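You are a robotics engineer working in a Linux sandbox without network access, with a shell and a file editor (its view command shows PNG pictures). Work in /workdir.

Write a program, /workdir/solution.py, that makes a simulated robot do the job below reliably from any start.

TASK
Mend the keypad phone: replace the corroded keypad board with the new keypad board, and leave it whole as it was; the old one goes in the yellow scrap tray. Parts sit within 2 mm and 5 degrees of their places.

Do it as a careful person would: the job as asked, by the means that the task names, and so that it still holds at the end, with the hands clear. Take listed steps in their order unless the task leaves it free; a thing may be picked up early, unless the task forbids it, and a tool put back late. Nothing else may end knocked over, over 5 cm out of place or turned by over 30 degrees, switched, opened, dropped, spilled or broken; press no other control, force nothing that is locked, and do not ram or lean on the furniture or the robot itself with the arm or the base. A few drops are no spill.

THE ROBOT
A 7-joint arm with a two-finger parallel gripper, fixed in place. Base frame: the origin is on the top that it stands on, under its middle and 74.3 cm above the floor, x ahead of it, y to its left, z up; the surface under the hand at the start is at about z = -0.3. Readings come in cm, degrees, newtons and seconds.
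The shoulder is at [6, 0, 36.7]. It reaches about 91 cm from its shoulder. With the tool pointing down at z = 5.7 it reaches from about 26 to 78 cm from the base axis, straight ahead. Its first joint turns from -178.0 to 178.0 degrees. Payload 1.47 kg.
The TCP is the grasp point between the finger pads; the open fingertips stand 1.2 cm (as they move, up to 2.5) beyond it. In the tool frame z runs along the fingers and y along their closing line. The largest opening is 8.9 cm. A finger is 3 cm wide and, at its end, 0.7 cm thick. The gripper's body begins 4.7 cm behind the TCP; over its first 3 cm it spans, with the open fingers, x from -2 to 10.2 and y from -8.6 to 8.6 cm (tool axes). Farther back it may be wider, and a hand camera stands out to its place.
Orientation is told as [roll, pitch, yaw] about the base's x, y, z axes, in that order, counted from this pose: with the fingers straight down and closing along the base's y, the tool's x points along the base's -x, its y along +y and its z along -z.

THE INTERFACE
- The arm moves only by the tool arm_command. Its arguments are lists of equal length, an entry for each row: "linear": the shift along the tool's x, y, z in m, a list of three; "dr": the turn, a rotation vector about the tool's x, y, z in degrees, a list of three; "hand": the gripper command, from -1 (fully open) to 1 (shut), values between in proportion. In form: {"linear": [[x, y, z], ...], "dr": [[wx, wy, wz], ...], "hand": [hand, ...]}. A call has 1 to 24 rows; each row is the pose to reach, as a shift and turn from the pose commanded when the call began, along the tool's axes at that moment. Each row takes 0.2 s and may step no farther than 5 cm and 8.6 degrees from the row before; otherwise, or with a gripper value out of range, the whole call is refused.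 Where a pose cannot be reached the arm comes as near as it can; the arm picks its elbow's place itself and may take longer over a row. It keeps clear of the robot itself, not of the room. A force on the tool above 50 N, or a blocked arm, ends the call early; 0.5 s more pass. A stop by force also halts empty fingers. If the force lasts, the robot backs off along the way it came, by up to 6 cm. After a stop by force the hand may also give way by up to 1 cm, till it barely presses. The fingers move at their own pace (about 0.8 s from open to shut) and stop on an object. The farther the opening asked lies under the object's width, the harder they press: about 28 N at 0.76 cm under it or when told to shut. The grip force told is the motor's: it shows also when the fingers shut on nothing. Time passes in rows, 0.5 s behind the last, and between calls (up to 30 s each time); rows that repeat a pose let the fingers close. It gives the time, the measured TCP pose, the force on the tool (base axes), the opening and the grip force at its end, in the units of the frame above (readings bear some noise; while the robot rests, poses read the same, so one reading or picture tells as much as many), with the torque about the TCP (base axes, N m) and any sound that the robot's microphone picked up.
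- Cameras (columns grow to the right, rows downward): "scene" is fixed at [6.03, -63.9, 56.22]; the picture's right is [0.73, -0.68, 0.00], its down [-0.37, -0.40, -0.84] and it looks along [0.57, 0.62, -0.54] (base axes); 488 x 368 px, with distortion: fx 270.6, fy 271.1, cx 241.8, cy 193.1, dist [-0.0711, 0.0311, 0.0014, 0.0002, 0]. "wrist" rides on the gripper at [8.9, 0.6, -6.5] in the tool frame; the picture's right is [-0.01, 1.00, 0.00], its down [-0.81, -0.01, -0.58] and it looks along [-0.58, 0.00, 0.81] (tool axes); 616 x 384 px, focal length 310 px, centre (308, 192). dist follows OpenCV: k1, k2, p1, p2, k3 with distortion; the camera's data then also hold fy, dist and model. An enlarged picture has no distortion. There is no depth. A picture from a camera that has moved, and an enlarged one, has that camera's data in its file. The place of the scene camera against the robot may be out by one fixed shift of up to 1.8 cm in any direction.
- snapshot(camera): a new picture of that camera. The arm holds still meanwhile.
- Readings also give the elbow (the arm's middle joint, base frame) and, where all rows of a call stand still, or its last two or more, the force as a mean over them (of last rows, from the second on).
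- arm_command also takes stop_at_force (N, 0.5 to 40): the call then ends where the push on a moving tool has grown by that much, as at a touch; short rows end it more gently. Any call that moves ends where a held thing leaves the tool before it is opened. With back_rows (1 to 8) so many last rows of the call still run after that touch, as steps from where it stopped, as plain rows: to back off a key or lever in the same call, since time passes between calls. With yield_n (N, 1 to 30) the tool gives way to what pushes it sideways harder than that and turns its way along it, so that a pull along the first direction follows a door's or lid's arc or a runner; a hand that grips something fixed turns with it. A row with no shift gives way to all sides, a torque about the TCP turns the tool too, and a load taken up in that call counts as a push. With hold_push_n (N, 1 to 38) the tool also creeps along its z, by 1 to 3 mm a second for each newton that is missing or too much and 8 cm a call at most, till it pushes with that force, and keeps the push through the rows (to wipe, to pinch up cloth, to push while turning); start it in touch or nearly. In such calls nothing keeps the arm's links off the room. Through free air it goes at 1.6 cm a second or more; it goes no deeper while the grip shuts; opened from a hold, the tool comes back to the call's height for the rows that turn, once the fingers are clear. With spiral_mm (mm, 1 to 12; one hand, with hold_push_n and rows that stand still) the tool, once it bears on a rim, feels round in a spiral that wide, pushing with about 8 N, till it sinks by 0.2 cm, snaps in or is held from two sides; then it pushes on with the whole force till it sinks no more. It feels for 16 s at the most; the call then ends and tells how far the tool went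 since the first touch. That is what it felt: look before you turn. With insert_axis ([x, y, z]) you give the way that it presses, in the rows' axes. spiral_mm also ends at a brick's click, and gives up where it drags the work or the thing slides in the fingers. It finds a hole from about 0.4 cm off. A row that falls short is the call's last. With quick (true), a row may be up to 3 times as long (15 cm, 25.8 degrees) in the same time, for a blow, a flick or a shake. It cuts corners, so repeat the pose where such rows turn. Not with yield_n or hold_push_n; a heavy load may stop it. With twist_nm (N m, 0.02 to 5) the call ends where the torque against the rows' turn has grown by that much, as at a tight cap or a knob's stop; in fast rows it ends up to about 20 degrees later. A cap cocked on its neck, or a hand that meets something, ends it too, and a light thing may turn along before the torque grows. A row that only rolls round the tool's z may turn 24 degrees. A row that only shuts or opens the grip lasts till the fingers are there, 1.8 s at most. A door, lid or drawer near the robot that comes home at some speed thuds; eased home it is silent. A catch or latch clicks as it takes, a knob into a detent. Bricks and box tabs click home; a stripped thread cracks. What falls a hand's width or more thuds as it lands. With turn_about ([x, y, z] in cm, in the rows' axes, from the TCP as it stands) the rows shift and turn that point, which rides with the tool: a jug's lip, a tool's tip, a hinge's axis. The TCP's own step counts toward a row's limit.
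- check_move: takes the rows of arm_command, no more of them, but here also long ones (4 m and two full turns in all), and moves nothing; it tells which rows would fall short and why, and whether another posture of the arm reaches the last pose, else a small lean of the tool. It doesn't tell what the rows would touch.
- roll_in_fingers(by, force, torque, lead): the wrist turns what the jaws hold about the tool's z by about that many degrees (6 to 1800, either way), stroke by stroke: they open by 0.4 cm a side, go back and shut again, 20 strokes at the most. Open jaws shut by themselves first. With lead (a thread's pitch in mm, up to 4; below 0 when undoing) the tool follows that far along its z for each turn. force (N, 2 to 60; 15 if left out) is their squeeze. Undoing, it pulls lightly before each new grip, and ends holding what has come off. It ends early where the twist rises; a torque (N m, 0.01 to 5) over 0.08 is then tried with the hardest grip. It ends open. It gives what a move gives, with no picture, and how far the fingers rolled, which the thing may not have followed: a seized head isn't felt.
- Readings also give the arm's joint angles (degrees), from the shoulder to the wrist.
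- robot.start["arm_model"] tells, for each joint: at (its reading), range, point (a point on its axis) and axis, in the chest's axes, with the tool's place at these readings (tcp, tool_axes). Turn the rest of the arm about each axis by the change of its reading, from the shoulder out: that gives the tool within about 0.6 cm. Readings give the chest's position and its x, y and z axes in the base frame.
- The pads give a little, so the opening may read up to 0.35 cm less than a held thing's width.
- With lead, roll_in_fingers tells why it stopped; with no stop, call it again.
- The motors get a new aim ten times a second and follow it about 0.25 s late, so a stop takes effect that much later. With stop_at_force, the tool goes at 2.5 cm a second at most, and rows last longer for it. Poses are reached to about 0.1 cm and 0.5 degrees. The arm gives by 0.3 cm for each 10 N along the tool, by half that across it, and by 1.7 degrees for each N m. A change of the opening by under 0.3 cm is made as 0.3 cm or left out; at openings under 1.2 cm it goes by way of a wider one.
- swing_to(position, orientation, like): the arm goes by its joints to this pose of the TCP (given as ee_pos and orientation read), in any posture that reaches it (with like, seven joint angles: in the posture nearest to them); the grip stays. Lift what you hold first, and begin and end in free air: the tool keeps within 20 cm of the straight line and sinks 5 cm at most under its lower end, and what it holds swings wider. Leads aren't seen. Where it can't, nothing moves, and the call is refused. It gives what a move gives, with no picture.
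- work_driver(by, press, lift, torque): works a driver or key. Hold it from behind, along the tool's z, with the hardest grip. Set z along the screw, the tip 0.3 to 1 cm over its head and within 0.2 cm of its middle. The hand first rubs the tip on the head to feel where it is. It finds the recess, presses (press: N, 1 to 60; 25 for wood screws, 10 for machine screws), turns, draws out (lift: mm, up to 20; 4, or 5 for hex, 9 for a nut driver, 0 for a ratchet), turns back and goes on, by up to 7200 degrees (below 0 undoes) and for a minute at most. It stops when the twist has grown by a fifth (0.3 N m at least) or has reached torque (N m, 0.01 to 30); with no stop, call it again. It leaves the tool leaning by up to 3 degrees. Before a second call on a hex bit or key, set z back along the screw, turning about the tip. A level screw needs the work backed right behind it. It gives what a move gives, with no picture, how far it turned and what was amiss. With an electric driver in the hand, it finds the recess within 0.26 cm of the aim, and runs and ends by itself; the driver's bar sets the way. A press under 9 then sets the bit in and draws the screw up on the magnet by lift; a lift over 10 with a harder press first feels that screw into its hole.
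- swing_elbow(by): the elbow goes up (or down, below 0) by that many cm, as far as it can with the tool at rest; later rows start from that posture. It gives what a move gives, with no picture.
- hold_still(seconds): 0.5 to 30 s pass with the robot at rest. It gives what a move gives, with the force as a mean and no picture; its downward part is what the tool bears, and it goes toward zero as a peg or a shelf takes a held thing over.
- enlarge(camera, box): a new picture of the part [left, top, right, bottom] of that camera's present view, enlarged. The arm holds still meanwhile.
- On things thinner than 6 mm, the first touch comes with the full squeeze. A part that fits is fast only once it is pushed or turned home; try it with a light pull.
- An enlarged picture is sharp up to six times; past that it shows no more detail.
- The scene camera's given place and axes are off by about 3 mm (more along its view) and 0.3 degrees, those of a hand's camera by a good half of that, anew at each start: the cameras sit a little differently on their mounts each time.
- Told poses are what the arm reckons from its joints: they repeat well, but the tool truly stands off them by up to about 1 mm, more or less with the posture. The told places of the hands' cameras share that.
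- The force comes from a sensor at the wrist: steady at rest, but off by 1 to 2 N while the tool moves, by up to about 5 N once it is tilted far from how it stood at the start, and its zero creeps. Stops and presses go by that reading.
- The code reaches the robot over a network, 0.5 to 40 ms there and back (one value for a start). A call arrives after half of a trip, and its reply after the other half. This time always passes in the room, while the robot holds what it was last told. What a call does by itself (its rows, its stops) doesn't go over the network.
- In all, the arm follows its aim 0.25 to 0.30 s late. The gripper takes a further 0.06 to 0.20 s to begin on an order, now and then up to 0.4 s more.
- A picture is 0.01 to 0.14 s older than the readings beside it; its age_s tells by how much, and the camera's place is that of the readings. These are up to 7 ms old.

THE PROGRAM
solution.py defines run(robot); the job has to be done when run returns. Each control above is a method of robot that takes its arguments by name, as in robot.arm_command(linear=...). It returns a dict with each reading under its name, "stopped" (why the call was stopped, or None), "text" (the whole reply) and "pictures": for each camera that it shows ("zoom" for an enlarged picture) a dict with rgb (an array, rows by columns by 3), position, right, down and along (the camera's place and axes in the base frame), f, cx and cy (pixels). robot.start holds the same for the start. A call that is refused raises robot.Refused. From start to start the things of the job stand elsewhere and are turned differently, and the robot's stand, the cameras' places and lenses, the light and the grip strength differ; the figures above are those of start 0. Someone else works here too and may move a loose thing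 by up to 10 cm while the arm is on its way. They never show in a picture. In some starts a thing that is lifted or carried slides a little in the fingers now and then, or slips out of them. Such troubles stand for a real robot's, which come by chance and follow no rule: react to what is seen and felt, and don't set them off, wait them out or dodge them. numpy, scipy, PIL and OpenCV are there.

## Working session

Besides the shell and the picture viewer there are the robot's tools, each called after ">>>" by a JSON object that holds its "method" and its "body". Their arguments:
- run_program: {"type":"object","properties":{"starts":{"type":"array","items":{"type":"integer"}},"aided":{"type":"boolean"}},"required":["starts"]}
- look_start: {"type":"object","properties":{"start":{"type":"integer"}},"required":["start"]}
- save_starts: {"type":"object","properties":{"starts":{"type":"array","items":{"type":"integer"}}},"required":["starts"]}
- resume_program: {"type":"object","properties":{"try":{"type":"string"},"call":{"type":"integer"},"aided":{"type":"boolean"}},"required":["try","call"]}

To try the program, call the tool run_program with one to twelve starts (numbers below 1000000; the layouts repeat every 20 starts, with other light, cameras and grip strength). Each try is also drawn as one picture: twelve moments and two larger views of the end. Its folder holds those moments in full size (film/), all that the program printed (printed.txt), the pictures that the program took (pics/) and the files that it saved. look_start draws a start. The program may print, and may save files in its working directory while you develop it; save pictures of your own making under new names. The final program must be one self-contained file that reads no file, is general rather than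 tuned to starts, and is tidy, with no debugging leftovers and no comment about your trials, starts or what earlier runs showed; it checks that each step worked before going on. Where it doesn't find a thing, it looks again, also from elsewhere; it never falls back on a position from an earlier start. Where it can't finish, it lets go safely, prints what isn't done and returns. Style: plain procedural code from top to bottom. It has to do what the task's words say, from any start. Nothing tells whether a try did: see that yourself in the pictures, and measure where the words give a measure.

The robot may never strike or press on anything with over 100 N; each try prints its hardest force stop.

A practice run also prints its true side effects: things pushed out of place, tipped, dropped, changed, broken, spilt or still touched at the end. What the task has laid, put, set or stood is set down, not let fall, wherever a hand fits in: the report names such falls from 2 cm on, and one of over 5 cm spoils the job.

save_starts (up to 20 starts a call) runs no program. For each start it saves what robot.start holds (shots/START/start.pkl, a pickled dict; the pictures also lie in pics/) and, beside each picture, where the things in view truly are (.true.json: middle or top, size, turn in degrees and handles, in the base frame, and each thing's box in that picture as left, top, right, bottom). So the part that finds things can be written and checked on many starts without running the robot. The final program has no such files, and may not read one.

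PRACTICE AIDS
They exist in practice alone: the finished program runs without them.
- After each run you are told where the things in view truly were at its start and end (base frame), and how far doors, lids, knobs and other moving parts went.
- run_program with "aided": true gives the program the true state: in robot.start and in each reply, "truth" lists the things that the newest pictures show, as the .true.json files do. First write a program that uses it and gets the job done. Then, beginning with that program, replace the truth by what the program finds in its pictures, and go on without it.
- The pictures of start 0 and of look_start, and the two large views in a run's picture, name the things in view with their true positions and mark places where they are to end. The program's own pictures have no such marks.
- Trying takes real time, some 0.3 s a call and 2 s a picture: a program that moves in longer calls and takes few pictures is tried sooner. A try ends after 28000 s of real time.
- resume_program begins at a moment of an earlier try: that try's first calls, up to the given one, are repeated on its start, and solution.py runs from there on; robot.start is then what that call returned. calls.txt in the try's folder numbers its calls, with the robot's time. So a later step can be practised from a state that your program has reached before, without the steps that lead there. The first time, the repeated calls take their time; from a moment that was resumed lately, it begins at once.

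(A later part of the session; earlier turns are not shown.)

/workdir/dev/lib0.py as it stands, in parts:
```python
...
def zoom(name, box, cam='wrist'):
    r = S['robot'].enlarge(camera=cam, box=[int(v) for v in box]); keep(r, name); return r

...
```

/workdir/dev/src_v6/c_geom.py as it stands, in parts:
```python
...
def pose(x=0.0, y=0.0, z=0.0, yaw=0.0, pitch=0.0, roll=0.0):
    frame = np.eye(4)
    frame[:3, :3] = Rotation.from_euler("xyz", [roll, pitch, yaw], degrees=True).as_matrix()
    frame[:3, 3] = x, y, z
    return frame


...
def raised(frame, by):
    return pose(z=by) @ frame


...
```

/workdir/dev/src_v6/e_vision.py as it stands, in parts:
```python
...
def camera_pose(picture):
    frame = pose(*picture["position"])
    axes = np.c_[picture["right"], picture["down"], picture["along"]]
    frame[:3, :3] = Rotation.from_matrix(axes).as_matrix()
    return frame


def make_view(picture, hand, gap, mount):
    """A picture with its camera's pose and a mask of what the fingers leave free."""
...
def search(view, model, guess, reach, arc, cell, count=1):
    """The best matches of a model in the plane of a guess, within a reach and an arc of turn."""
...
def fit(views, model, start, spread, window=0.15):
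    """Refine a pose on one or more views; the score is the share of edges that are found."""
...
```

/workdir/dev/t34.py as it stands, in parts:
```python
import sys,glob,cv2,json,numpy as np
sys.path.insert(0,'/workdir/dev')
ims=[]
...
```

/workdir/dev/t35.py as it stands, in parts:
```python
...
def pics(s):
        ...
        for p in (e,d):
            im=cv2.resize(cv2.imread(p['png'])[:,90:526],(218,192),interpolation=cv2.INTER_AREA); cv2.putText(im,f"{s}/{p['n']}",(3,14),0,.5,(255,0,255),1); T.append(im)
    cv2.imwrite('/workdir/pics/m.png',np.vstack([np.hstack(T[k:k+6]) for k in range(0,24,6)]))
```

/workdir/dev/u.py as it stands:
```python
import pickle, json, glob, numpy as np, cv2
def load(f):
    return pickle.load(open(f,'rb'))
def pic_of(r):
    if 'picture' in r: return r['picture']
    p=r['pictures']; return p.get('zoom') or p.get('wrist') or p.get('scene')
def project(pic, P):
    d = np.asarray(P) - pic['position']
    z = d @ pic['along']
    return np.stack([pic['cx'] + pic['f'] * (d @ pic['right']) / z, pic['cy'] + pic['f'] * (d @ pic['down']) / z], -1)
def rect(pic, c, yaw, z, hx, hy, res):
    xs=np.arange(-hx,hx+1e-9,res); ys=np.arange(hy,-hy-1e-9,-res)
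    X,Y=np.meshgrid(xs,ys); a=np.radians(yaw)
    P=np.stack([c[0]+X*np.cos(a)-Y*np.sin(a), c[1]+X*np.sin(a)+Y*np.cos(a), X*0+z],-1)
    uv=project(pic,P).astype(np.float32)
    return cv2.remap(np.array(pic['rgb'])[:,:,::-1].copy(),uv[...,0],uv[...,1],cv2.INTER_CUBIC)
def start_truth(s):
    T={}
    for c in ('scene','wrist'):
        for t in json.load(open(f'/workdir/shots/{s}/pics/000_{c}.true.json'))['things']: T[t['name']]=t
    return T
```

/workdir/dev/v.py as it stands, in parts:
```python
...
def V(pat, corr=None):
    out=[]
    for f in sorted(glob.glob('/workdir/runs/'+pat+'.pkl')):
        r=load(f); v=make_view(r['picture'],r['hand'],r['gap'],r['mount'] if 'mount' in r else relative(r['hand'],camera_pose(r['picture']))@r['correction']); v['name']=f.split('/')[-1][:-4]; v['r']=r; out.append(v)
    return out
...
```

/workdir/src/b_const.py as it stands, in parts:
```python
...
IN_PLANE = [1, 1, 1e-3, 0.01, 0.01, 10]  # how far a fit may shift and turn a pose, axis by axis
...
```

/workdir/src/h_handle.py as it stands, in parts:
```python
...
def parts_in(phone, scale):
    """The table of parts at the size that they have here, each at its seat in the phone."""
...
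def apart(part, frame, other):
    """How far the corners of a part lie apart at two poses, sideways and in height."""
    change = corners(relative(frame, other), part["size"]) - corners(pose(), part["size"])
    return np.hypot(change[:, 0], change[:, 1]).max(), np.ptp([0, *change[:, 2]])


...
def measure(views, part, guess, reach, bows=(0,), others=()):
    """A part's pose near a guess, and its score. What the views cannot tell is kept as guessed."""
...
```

View /workdir/pics/m.png

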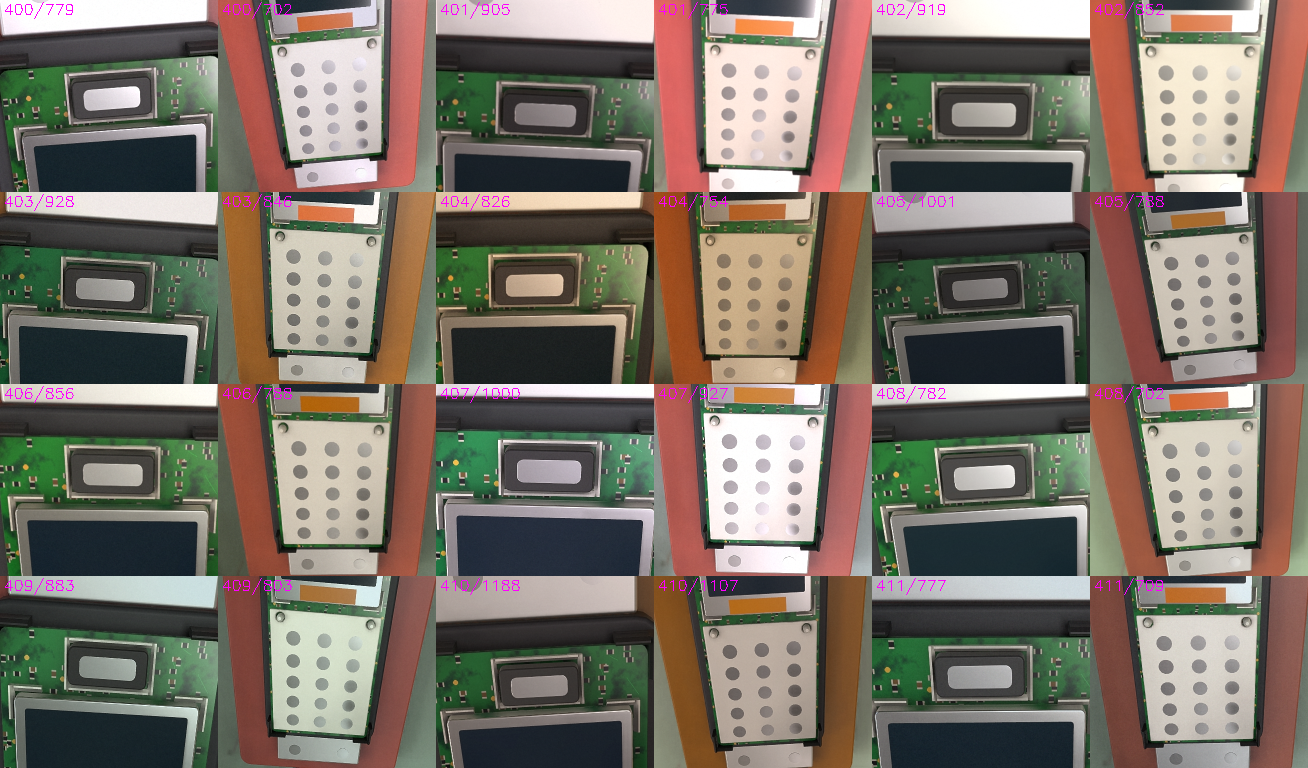

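```bash
cd /workdir && cat > dev/t36.py <<'E'
import sys; sys.path.insert(0,'/workdir/dev')
from t35 import *
T=[]
def row(s,ps):
    ps=ps[:8]
    for p in ps:
        im=cv2.resize(cv2.imread(p['png'])[:,70:546],(186,150),interpolation=cv2.INTER_AREA); cv2.putText(im,f"{s}/{p['n']}",(3,14),0,.5,(255,0,255),1); T.append(im)
    T.extend([T[-1]*0]*(8-len(ps)))
for s,n in ((407,150),(407,691),(410,898)):
    P=pics(s); i=[p['n'] for p in P].index(n)
    later=[p for p in P[i+1:] if p['h']<20]
    row(s,P[i-6:i-1]+[P[i]]+later[:1]+later[3:4])
P=[p for p in pics(405) if 788<p['n']<990]; row(405,P[3::max(1,len(P)//9)])
P=[p for p in pics(407) if 535<p['n']<610]; row(407,P[2:])
P=[p for p in pics(410) if 620<p['n']<800]; row(410,P[2::max(1,len(P)//9)])
cv2.imwrite('/workdir/pics/m.png',np.vstack([np.hstack(T[k:k+8]) for k in range(0,len(T),8)]))
E
python dev/t36.py
```

```text
(no output)
```

View /workdir/pics/m.png

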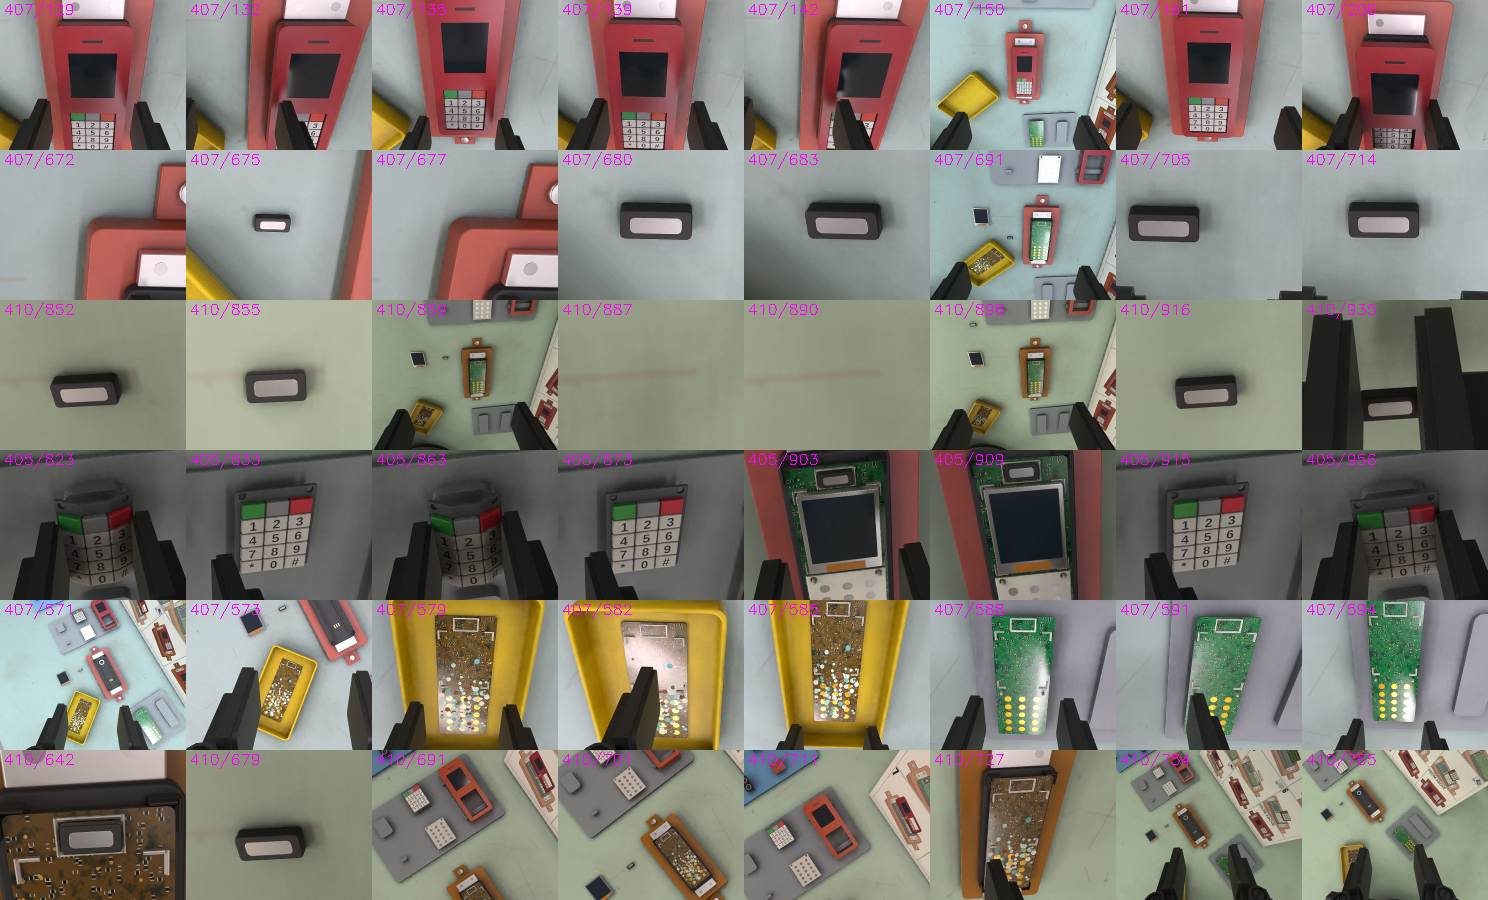

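>>> {"method": "run_program", "body": {"starts": [412,413,414,415,416,417,418,419,524,631]}}

```text
start 412: the program ran to its end; ended at 1193 s after 930 calls; force stops 0; side effects: none; picture: runs/059_start412/film.png
truly, at the start (base frame, cm): new keypad board middle [42.3, -1.8, 1.4], turned -137.0 degrees; rubber keymat middle [52.3, 10.8, 2.6], turned -136.0 degrees; red front shell middle [54.1, 12.6, 2.3], turned -136.0 degrees; yellow scrap tray top [28.5, 9.0, 0.2], turned -140.0 degrees; circuit board mat middle [44.7, -4.4, 0.5], turned -137.0 degrees; keypad phone leaflet middle [69.9, -7.9, 12.2], turned -137.0 degrees; yellow scrap tray middle [28.5, 9.0, 0.9], turned -140.0 degrees; spare parts mat middle [68.4, 25.2, 0.5], turned -136.0 degrees
truly, at the end (base frame, cm): rubber keymat middle [52.3, 10.8, 2.6], turned -136.0 degrees; red front shell middle [54.1, 12.6, 2.3], turned -136.0 degrees; corroded keypad board middle [28.5, 9.0, 0.5], turned -140.0 degrees; yellow scrap tray top [28.5, 9.0, 0.2], turned -140.0 degrees; circuit board mat middle [44.7, -4.4, 0.5], turned -137.0 degrees; keypad phone leaflet middle [69.9, -7.9, 12.2], turned -137.0 degrees; yellow scrap tray middle [28.5, 9.0, 0.9], turned -140.0 degrees; spare parts mat middle [68.4, 25.2, 0.5], turned -136.0 degrees; copper heat plate middle [82.4, 30.8, 1.1], turned -136.0 degrees
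The phone is mended and the corroded board is in the scrap tray.

start 413: the program ran to its end; ended at 1172 s after 900 calls; force stops 0; side effects: none; picture: runs/059_start413/film.png
truly, at the start (base frame, cm): new keypad board middle [36.3, -1.9, 0.8], turned -138.0 degrees; rubber keymat middle [47.6, 17.2, 2.2], turned -131.0 degrees; red front shell middle [49.4, 19.3, 1.9], turned -131.0 degrees; yellow scrap tray top [27.5, 11.4, -0.3], turned -131.0 degrees; circuit board mat middle [38.5, -4.4, 0.0], turned -138.0 degrees; keypad phone leaflet middle [70.0, 1.3, 12.6], turned -131.0 degrees; yellow scrap tray middle [27.5, 11.4, 0.4], turned -131.0 degrees
truly, at the end (base frame, cm): rubber keymat middle [47.6, 17.3, 2.2], turned -132.0 degrees; red front shell middle [49.4, 19.3, 1.9], turned -131.0 degrees; corroded keypad board middle [27.5, 11.5, 0.0], turned -131.0 degrees; yellow scrap tray top [27.4, 11.4, -0.3], turned -131.0 degrees; yellow scrap tray middle [27.4, 11.4, 0.4], turned -131.0 degrees; keypad phone leaflet middle [70.0, 1.3, 12.6], turned -131.0 degrees; circuit board mat middle [38.5, -4.4, 0.0], turned -138.0 degrees; spare parts mat middle [62.7, 33.0, 0.0], turned -131.0 degrees
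The phone is mended and the corroded board is in the scrap tray.

start 414: the program ran to its end; ended at 3246 s after 2221 calls; force stops 0; side effects: none; picture: runs/059_start414/film.png
truly, at the start (base frame, cm): new keypad board middle [36.8, 6.7, 0.6], turned -128.0 degrees; rubber keymat middle [43.4, 20.9, 2.1], turned -130.0 degrees; red front shell middle [45.2, 23.1, 1.8], turned -130.0 degrees; yellow scrap tray top [26.1, 12.5, -0.5], turned -135.0 degrees; spare parts mat middle [58.2, 37.0, -0.3], turned -130.0 degrees; keypad phone leaflet middle [68.4, 8.0, 13.5], turned -130.0 degrees; yellow scrap tray middle [26.1, 12.5, 0.2], turned -135.0 degrees; circuit board mat middle [39.6, 4.4, -0.3], turned -128.0 degrees; camera bezel middle [66.9, 47.9, 0.4], turned -130.0 degrees; copper heat plate middle [71.3, 43.8, 0.4], turned -130.0 degrees; vibration motor middle [60.9, 56.4, 0.5], turned -130.0 degrees
truly, at the end (base frame, cm): new keypad board middle [36.8, 6.7, 0.6], turned -128.0 degrees; oblong earpiece middle [61.9, 48.5, -0.7], turned -131.0 degrees; small display middle [61.6, 45.6, 0.3], turned -109.0 degrees; white dome sheet middle [59.0, 40.7, 0.7], turned -139.0 degrees; rubber keymat middle [60.0, 39.8, 1.1], turned -130.0 degrees; red front shell middle [63.9, 31.8, 0.8], turned -130.0 degrees; corroded keypad board middle [60.7, 43.3, 0.4], turned -121.0 degrees; yellow scrap tray top [26.1, 12.5, -0.5], turned -135.0 degrees; spare parts mat middle [58.2, 37.0, -0.3], turned -130.0 degrees; camera bezel middle [66.9, 47.9, 0.4], turned -130.0 degrees; copper heat plate middle [71.3, 43.8, 0.4], turned -130.0 degrees; loudspeaker box middle [70.5, 52.2, 0.5], turned -130.0 degrees; vibration motor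 middle [60.9, 56.4, 0.5], turned -130.0 degrees; narrow cover plate middle [74.5, 47.6, 0.4], turned -130.0 degrees; small camera module middle [66.5, 55.5, 0.5], turned -130.0 degrees; small parts mat middle [70.8, 51.9, -0.3], turned -130.0 degrees
Stopped: the keymat could not be put in its place. Not done: take the phone apart, scrap the old board, rebuild it on the new board, close the shell.

start 415: the program ran to its end; ended at 1200 s after 898 calls; force stops 0; side effects: none; picture: runs/059_start415/film.png
truly, at the start (base frame, cm): new keypad board middle [71.1, 22.1, 0.6], turned -3.0 degrees; rubber keymat middle [52.7, 21.5, 2.1], turned -7.0 degrees; red front shell middle [50.0, 21.8, 1.7], turned -7.0 degrees; yellow scrap tray top [69.0, 4.3, -0.4], turned -27.0 degrees
truly, at the end (base frame, cm): rubber keymat middle [52.7, 21.5, 2.0], turned -7.0 degrees; red front shell middle [50.0, 21.8, 1.7], turned -7.0 degrees; corroded keypad board middle [68.9, 4.2, -0.2], turned -27.0 degrees; yellow scrap tray top [69.1, 4.3, -0.4], turned -27.0 degrees; circuit board mat middle [71.2, 25.8, -0.2], turned -3.0 degrees; keypad phone leaflet middle [52.9, 48.4, 12.4], turned -8.0 degrees; yellow scrap tray middle [69.1, 4.3, 0.3], turned -27.0 degrees; spare parts mat middle [31.3, 25.0, -0.2], turned -7.0 degrees; camera bezel middle [17.5, 26.2, 0.5], turned -7.0 degrees; copper heat plate middle [18.6, 32.4, 0.5], turned -7.0 degrees
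The phone is mended and the corroded board is in the scrap tray.

start 416: the program ran to its end; ended at 1492 s after 1122 calls; force stops 0; side effects: none; picture: runs/059_start416/film.png
truly, at the start (base frame, cm): new keypad board middle [72.5, -22.7, 0.8], turned -40.0 degrees; rubber keymat middle [60.1, -14.1, 2.2], turned -44.0 degrees; red front shell middle [58.2, -12.3, 1.9], turned -44.0 degrees; yellow scrap tray top [61.2, -33.5, -0.2], turned -42.0 degrees; spare parts mat middle [45.1, 1.5, 0.0], turned -44.0 degrees; vibration motor middle [25.8, 5.2, 0.7], turned -44.0 degrees; selfie camera middle [30.9, 7.2, 0.7], turned -44.0 degrees; yellow scrap tray middle [61.2, -33.5, 0.5], turned -42.0 degrees
truly, at the end (base frame, cm): rubber keymat middle [60.1, -14.1, 2.2], turned -44.0 degrees; red front shell middle [58.2, -12.3, 1.9], turned -44.0 degrees; corroded keypad board middle [61.3, -33.6, 0.0], turned -41.0 degrees; yellow scrap tray top [61.2, -33.5, -0.2], turned -42.0 degrees; circuit board mat middle [74.8, -20.0, 0.0], turned -40.0 degrees; yellow scrap tray middle [61.2, -33.5, 0.5], turned -42.0 degrees; keypad phone leaflet middle [79.5, 4.6, 13.3], turned -45.0 degrees; spare parts mat middle [45.1, 1.5, 0.0], turned -44.0 degrees; camera bezel middle [34.8, 10.8, 0.6], turned -44.0 degrees; copper heat plate middle [39.2, 15.0, 0.6], turned -44.0 degrees
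The phone is mended and the corroded board is in the scrap tray.

start 417: the program ran to its end; ended at 1163 s after 903 calls; force stops 0; side effects: none; picture: runs/059_start417/film.png
truly, at the start (base frame, cm): new keypad board middle [38.5, -0.3, 0.5], turned -133.0 degrees; rubber keymat middle [47.8, 11.9, 1.9], turned -136.0 degrees; red front shell middle [49.7, 13.8, 1.6], turned -136.0 degrees; yellow scrap tray top [31.9, 19.5, -0.6], turned -118.0 degrees; yellow scrap tray middle [31.9, 19.5, 0.1], turned -118.0 degrees; spare parts mat middle [64.2, 26.1, -0.4], turned -136.0 degrees; vibration motor middle [68.4, 46.1, 0.3], turned -136.0 degrees; camera bezel middle [74.3, 36.4, 0.3], turned -136.0 degrees
truly, at the end (base frame, cm): rubber keymat middle [47.8, 11.9, 1.9], turned -136.0 degrees; red front shell middle [49.7, 13.8, 1.6], turned -137.0 degrees; corroded keypad board middle [31.9, 19.5, -0.3], turned -117.0 degrees; yellow scrap tray top [31.9, 19.5, -0.6], turned -118.0 degrees; circuit board mat middle [41.0, -2.6, -0.4], turned -133.0 degrees; yellow scrap tray middle [31.9, 19.5, 0.1], turned -118.0 degrees; keypad phone leaflet middle [64.2, -9.7, 12.8], turned -135.0 degrees; spare parts mat middle [64.2, 26.1, -0.4], turned -136.0 degrees; camera bezel middle [74.3, 36.4, 0.3], turned -136.0 degrees
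The phone is mended and the corroded board is in the scrap tray.

start 418: the program ran to its end; ended at 1289 s after 1020 calls; force stops 0; side effects: none; picture: runs/059_start418/film.png
truly, at the start (base frame, cm): new keypad board middle [29.7, -3.9, 1.3], turned -155.0 degrees; rubber keymat middle [47.3, 8.6, 2.8], turned -139.0 degrees; red front shell middle [49.5, 10.5, 2.5], turned -139.0 degrees; yellow scrap tray top [37.4, 16.3, 0.2], turned -125.0 degrees; yellow scrap tray middle [37.4, 16.3, 0.9], turned -125.0 degrees
truly, at the end (base frame, cm): rubber keymat middle [47.3, 8.6, 2.8], turned -140.0 degrees; red front shell middle [49.5, 10.5, 2.5], turned -139.0 degrees; corroded keypad board middle [37.4, 16.2, 0.4], turned -125.0 degrees; yellow scrap tray top [37.4, 16.3, 0.2], turned -125.0 degrees; yellow scrap tray middle [37.4, 16.3, 0.9], turned -125.0 degrees; keypad phone leaflet middle [66.9, -10.0, 12.2], turned -140.0 degrees; circuit board mat middle [31.2, -7.3, 0.4], turned -155.0 degrees; spare parts mat middle [64.5, 22.1, 0.4], turned -139.0 degrees
The phone is mended and the corroded board is in the scrap tray.

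start 419: the program ran to its end; ended at 1350 s after 1057 calls; force stops 0; side effects: none; picture: runs/059_start419/film.png
truly, at the start (base frame, cm): new keypad board middle [31.7, -0.5, 1.2], turned -137.0 degrees; rubber keymat middle [42.9, 18.6, 2.8], turned -130.0 degrees; red front shell middle [44.8, 20.8, 2.4], turned -130.0 degrees; yellow scrap tray top [24.0, 25.1, 0.1], turned -165.0 degrees; yellow scrap tray middle [24.0, 25.1, 0.9], turned -165.0 degrees; spare parts mat middle [57.8, 34.8, 0.3], turned -130.0 degrees; vibration motor middle [60.3, 54.2, 1.1], turned -130.0 degrees; selfie camera middle [62.5, 49.2, 1.1], turned -130.0 degrees; camera bezel middle [66.3, 45.6, 1.1], turned -130.0 degrees; small camera module middle [65.9, 53.4, 1.2], turned -130.0 degrees; copper heat plate middle [70.8, 41.5, 1.0], turned -130.0 degrees; loudspeaker box middle [70.0, 50.1, 1.2], turned -130.0 degrees
truly, at the end (base frame, cm): rubber keymat middle [43.0, 18.6, 2.8], turned -130.0 degrees; red front shell middle [44.8, 20.8, 2.4], turned -130.0 degrees; corroded keypad board middle [23.9, 25.1, 0.4], turned -164.0 degrees; yellow scrap tray top [24.0, 25.1, 0.1], turned -165.0 degrees; yellow scrap tray middle [24.0, 25.1, 0.9], turned -165.0 degrees; keypad phone leaflet middle [66.8, 5.3, 13.3], turned -131.0 degrees; circuit board mat middle [34.0, -2.9, 0.3], turned -137.0 degrees; spare parts mat middle [57.8, 34.8, 0.3], turned -130.0 degrees
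The phone is mended and the corroded board is in the scrap tray.

start 524: the program ran to its end; ended at 1315 s after 999 calls; force stops 0; side effects: none; picture: runs/059_start524/film.png
truly, at the start (base frame, cm): new keypad board middle [68.7, 28.7, 0.9], turned -1.0 degrees; rubber keymat middle [48.3, 24.7, 2.4], turned -1.0 degrees; red front shell middle [45.6, 24.7, 2.1], turned -1.0 degrees; yellow scrap tray top [60.2, 16.4, 0.0], turned 10.0 degrees; copper heat plate middle [12.6, 32.4, 0.9], turned -1.0 degrees; link ribbon middle [7.4, 38.4, 1.1], turned -1.0 degrees; narrow cover plate middle [8.0, 32.5, 0.9], turned -1.0 degrees; camera bezel middle [12.2, 25.9, 1.0], turned -1.0 degrees; loudspeaker box middle [7.1, 26.0, 1.1], turned -1.0 degrees; small parts mat middle [7.2, 26.4, 0.2], turned -1.0 degrees; spare parts mat middle [26.7, 26.1, 0.2], turned -1.0 degrees; selfie camera middle [11.8, 20.2, 1.0], turned -1.0 degrees; keypad phone leaflet middle [48.0, 52.2, 12.0], turned -1.0 degrees; smartphone leaflet middle [-15.7, 52.1, 12.0], turned 2.0 degrees
truly, at the end (base frame, cm): rubber keymat middle [48.3, 24.7, 2.3], turned -1.0 degrees; red front shell middle [45.6, 24.7, 2.1], turned -1.0 degrees; corroded keypad board middle [60.3, 16.5, 0.2], turned 10.0 degrees; yellow scrap tray top [60.2, 16.4, 0.0], turned 10.0 degrees; yellow scrap tray middle [60.2, 16.4, 0.7], turned 10.0 degrees; circuit board mat middle [68.8, 32.4, 0.2], turned -1.0 degrees; keypad phone leaflet middle [48.0, 52.2, 12.0], turned -1.0 degrees; spare parts mat middle [26.7, 26.1, 0.2], turned -1.0 degrees; camera bezel middle [12.2, 25.9, 1.0], turned -1.0 degrees; copper heat plate middle [12.6, 32.4, 0.9], turned -1.0 degrees
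The phone is mended and the corroded board is in the scrap tray.

start 631: the program ran to its end; ended at 1098 s after 855 calls; force stops 0; side effects: none; picture: runs/059_start631/film.png
truly, at the start (base frame, cm): new keypad board middle [36.2, -2.9, 1.3], turned -141.0 degrees; rubber keymat middle [46.6, 13.1, 2.9], turned -134.0 degrees; red front shell middle [48.6, 15.1, 2.6], turned -134.0 degrees; yellow scrap tray top [32.9, 20.3, 0.3], turned -136.0 degrees; yellow scrap tray middle [32.9, 20.3, 1.1], turned -136.0 degrees; circuit board mat middle [38.3, -5.5, 0.5], turned -141.0 degrees; keypad phone leaflet middle [74.0, 1.8, 14.0], turned -136.0 degrees; spare parts mat middle [62.5, 28.1, 0.5], turned -134.0 degrees
truly, at the end (base frame, cm): rubber keymat middle [46.5, 13.1, 2.9], turned -134.0 degrees; red front shell middle [48.6, 15.1, 2.6], turned -134.0 degrees; corroded keypad board middle [33.0, 20.2, 0.6], turned -135.0 degrees; yellow scrap tray top [32.9, 20.3, 0.3], turned -136.0 degrees; yellow scrap tray middle [32.9, 20.3, 1.1], turned -136.0 degrees; circuit board mat middle [38.3, -5.5, 0.5], turned -141.0 degrees; spare parts mat middle [62.5, 28.1, 0.5], turned -134.0 degrees; keypad phone leaflet middle [74.0, 1.8, 14.0], turned -136.0 degrees; camera bezel middle [72.0, 38.6, 1.2], turned -134.0 degrees
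The phone is mended and the corroded board is in the scrap tray.
```

```bash
cd /workdir; cp solution.py dev/final_v6.py; cat > dev/t37.py <<'E'
import sys,glob,cv2,numpy as np
fs=sorted(glob.glob('/workdir/runs/059_start414/pics/*zoom.png'),key=lambda f:int(f.split('/')[-1].split('_')[0]))
a,b=int(sys.argv[1]),int(sys.argv[2]); T=[]
for f in fs[a:b]:
    im=cv2.resize(cv2.imread(f)[:,70:546],(186,150),interpolation=cv2.INTER_AREA); cv2.putText(im,f.split('/')[-1][:-9],(3,14),0,.5,(255,0,255),1); T.append(im)
while len(T)%8: T.append(T[0]*0)
cv2.imwrite('/workdir/pics/m.png',np.vstack([np.hstack(T[k:k+8]) for k in range(0,len(T),8)]))
E
python dev/t37.py 24 64
```

```text
(no output)
```

View /workdir/pics/m.png

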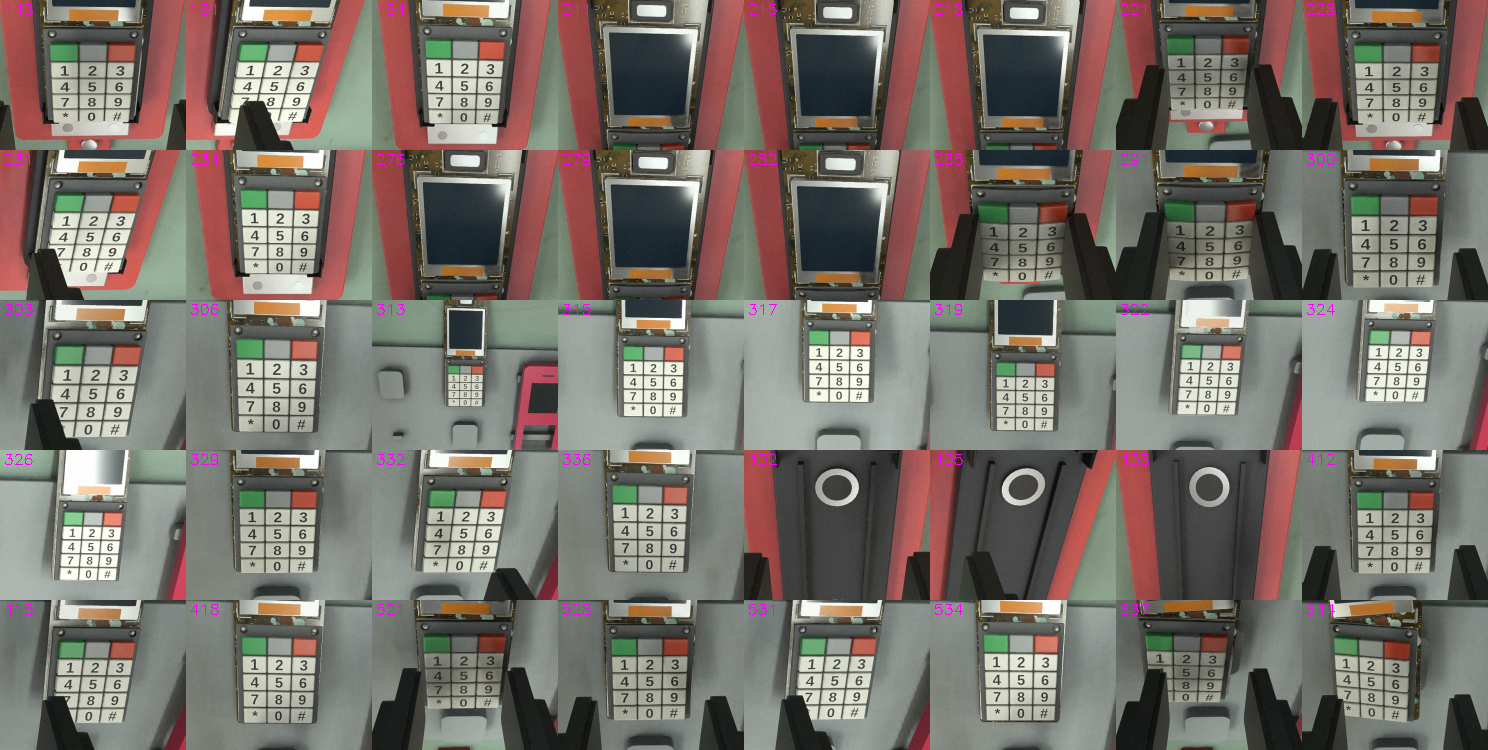

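```bash
cd /workdir && grep CAL runs/054_start314/log.txt | cut -c1-110; cat > dev/t38.py <<'E'
exec(open('/workdir/dev/v.py').read())
import json,re
def log(*a): print(*a)
l=[l for l in open('/workdir/runs/054_start314/log.txt') if 'CAL' in l][0]; m=re.search(r'CAL \[(.*?)\] (\S+)',l)
ph=pose(*[float(x) for x in m[1].split()][:4]); sc=float(m[2]); parts=parts_in(ph,sc)
mount=V('054_start314/030_*')[0]['r']['mount']
def W(n):
    j=json.load(open(f'/workdir/runs/059_start414/pics/{n}_zoom.json')); j['rgb']=cv2.imread(f'/workdir/runs/059_start414/pics/{n}_zoom.png')[:,:,::-1]
    return make_view(j,camera_pose(j)@np.linalg.inv(mount),3.2,mount)
d=parts['display']
for trio in ((211,215,218),(276,279,282)):
    vs=[W(n) for n in trio]
    best=max(((fit([vs[0]],d['model'],search(vs[0],d['model'],raised(d['at'],z),.8,8,.03)[0][1],IN_PLANE),z) for z in np.arange(-1,1,.05)),key=lambda t:t[0][1])
    print('best',best[0][1].round(2),best[1].round(2))
    for dz in (0,-.1,.1):
        b,s0=measure([vs[0]],d,raised(best[0][0],dz),.5)
        for v in vs[1:]:
            a,s=measure([v],d,b,.5); print('      ->',round(s/s0,2),np.round(apart(d,b,a),2))
E
python dev/t38.py | sed 's/  */ /g' | cut -c1-130
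```

```text
[41|11] CAL [  45.185   23.069    1.252 -130.024   -0.004   -0.108] 1.0321844288016009 [ 0.068 -0.055  0.08  -
best 0.91 0.25
 measure display 1 [0. 0. 0. 0.003] 0.91 free [-0.004 -0. 0.012 -0.012 -0.309 -0.428] 0.92 bow 0.0
 measure display 1 [ 0.035 -0.039 0. 0.103] 0.85 free [ 0.017 -0.037 0.033 0.059 -0.389 -0.726] 0.92 bow 0.0
 -> 0.93 [0.06 0. ]
 measure display 1 [ 0.031 -0.044 0. 0.072] 0.87 free [ 0.014 -0.039 0.039 0.017 -0.033 -0.14 ] 0.91 bow 0.0
 -> 0.96 [0.06 0. ]
 measure display 1 [ 0.068 -0.016 0. -0.017] 0.6 free [-0.004 -0. 0.111 -0.008 -0.324 -0.417] 0.92 bow 0.0
 measure display 1 [ 0.03 -0.039 0. 0.1 ] 0.9 free [ 0.022 -0.037 0.021 0.07 -0.069 -0.333] 0.92 bow 0.0
 -> 0.98 [0.05 0. ]
 measure display 1 [ 0.028 -0.043 0. 0.075] 0.9 free [ 0.018 -0.039 0.027 0.033 0.284 0.268] 0.91 bow 0.0
 -> 0.98 [0.05 0. ]
 measure display 1 [-0.047 0.012 -0. -0.189] 0.66 free [-0.005 0. -0.087 -0.014 -0.318 -0.438] 0.92 bow 0.0
 measure display 1 [ 0.03 -0.039 0. 0.101] 0.9 free [ 0.022 -0.037 0.02 0.075 -0.078 -0.316] 0.92 bow 0.0
 -> 0.99 [0.05 0. ]
 measure display 1 [ 0.028 -0.043 0. 0.074] 0.9 free [ 0.019 -0.039 0.025 0.038 0.283 0.293] 0.91 bow 0.0
 -> 0.98 [0.05 0. ]
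best 0.91 0.25
 measure display 1 [-0. -0. 0. -0.002] 0.91 free [-0.002 -0. 0.006 0.008 -0.384 -0.413] 0.92 bow 0.0
 measure display 1 [ 0.14 -0.022 0. -0.004] 0.66 free [ 0.008 0.009 0.208 -0.004 -0.425 -0.402] 0.91 bow 0.0
 -> 1.0 [0.01 0.24]
 measure display 1 [ 0.342 0.127 -0. 0.063] 0.68 free [ 0.309 -0.081 0.035 -0.153 -0.97 -0.62 ] 0.7 bow 0.0
 -> 0.75 [0.37 0. ]
 measure display 1 [ 0.068 -0.015 0. -0.032] 0.62 free [-0.002 -0. 0.105 0.009 -0.391 -0.419] 0.92 bow 0.0
 measure display 1 [ 0.133 -0.022 0. -0.071] 0.65 free [ 0.01 0.008 0.203 -0.008 -0.031 0.023] 0.91 bow 0.0
 -> 0.99 [0.01 0.21]
 measure display 1 [ 0.335 0.126 -0. 0.007] 0.69 free [ 0.31 -0.081 0.027 -0.169 -0.598 -0.212] 0.7 bow 0.0
 -> 0.75 [0.36 0. ]
 measure display 1 [-0.046 0.014 -0. -0.145] 0.66 free [-0.002 -0. -0.093 0.005 -0.375 -0.425] 0.92 bow 0.0
 measure display 1 [ 0.133 -0.022 0. -0.08 ] 0.66 free [ 0.011 0.008 0.202 -0.01 -0.049 0.017] 0.91 bow 0.0
 -> 0.99 [0.01 0.2 ]
 measure display 1 [ 0.335 0.126 -0. 0.013] 0.69 free [ 0.311 -0.081 0.026 -0.167 -0.603 -0.21 ] 0.7 bow 0.0
 -> 0.75 [0.36 0. ]
```

```bash
cd /workdir && ls src dev | head -100 && diff solution.py dev/final_v6.py && echo same && wc -l solution.py && diff -r src dev/src_v6 && echo srcsame
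```

```text
dev:
L
S
bites.py
build.py
c7.npy
exp.sh
film.py
final_v6.py
lib0.py
m.py
m_drop.py
m_drop2.py
m_drop3.py
m_orbit.py
m_steep.py
m_twostage.py
models.py
mont.py
pm.py
pp.py
slides.py
src_v1
src_v2
src_v3
src_v4
src_v5
src_v6
sub.py
t1.py
t10.py
t11.py
t12.py
t13.py
t14.py
t15.py
t16.py
t17.py
t18.py
t19.py
t2.py
t20.py
t21.py
t22.py
t23.py
t24.py
t25.py
t26.py
t27.py
t28.py
t29.py
t3.py
t30.py
t31.py
t32.py
t33.py
t34.py
t35.py
t36.py
t37.py
t38.py
t4.py
t5.py
t6.py
t7.py
t8.py
t9.py
t_bow.py
t_cam.py
t_leaf.py
t_reach.py
tail.py
u.py
v.py
wrap.py

src:
a_head.py
b_const.py
c_geom.py
d_shapes.py
d_table.py
e_vision.py
f_motion.py
g_find.py
h_handle.py
i_run.py
same
1385 solution.py
srcsame
```

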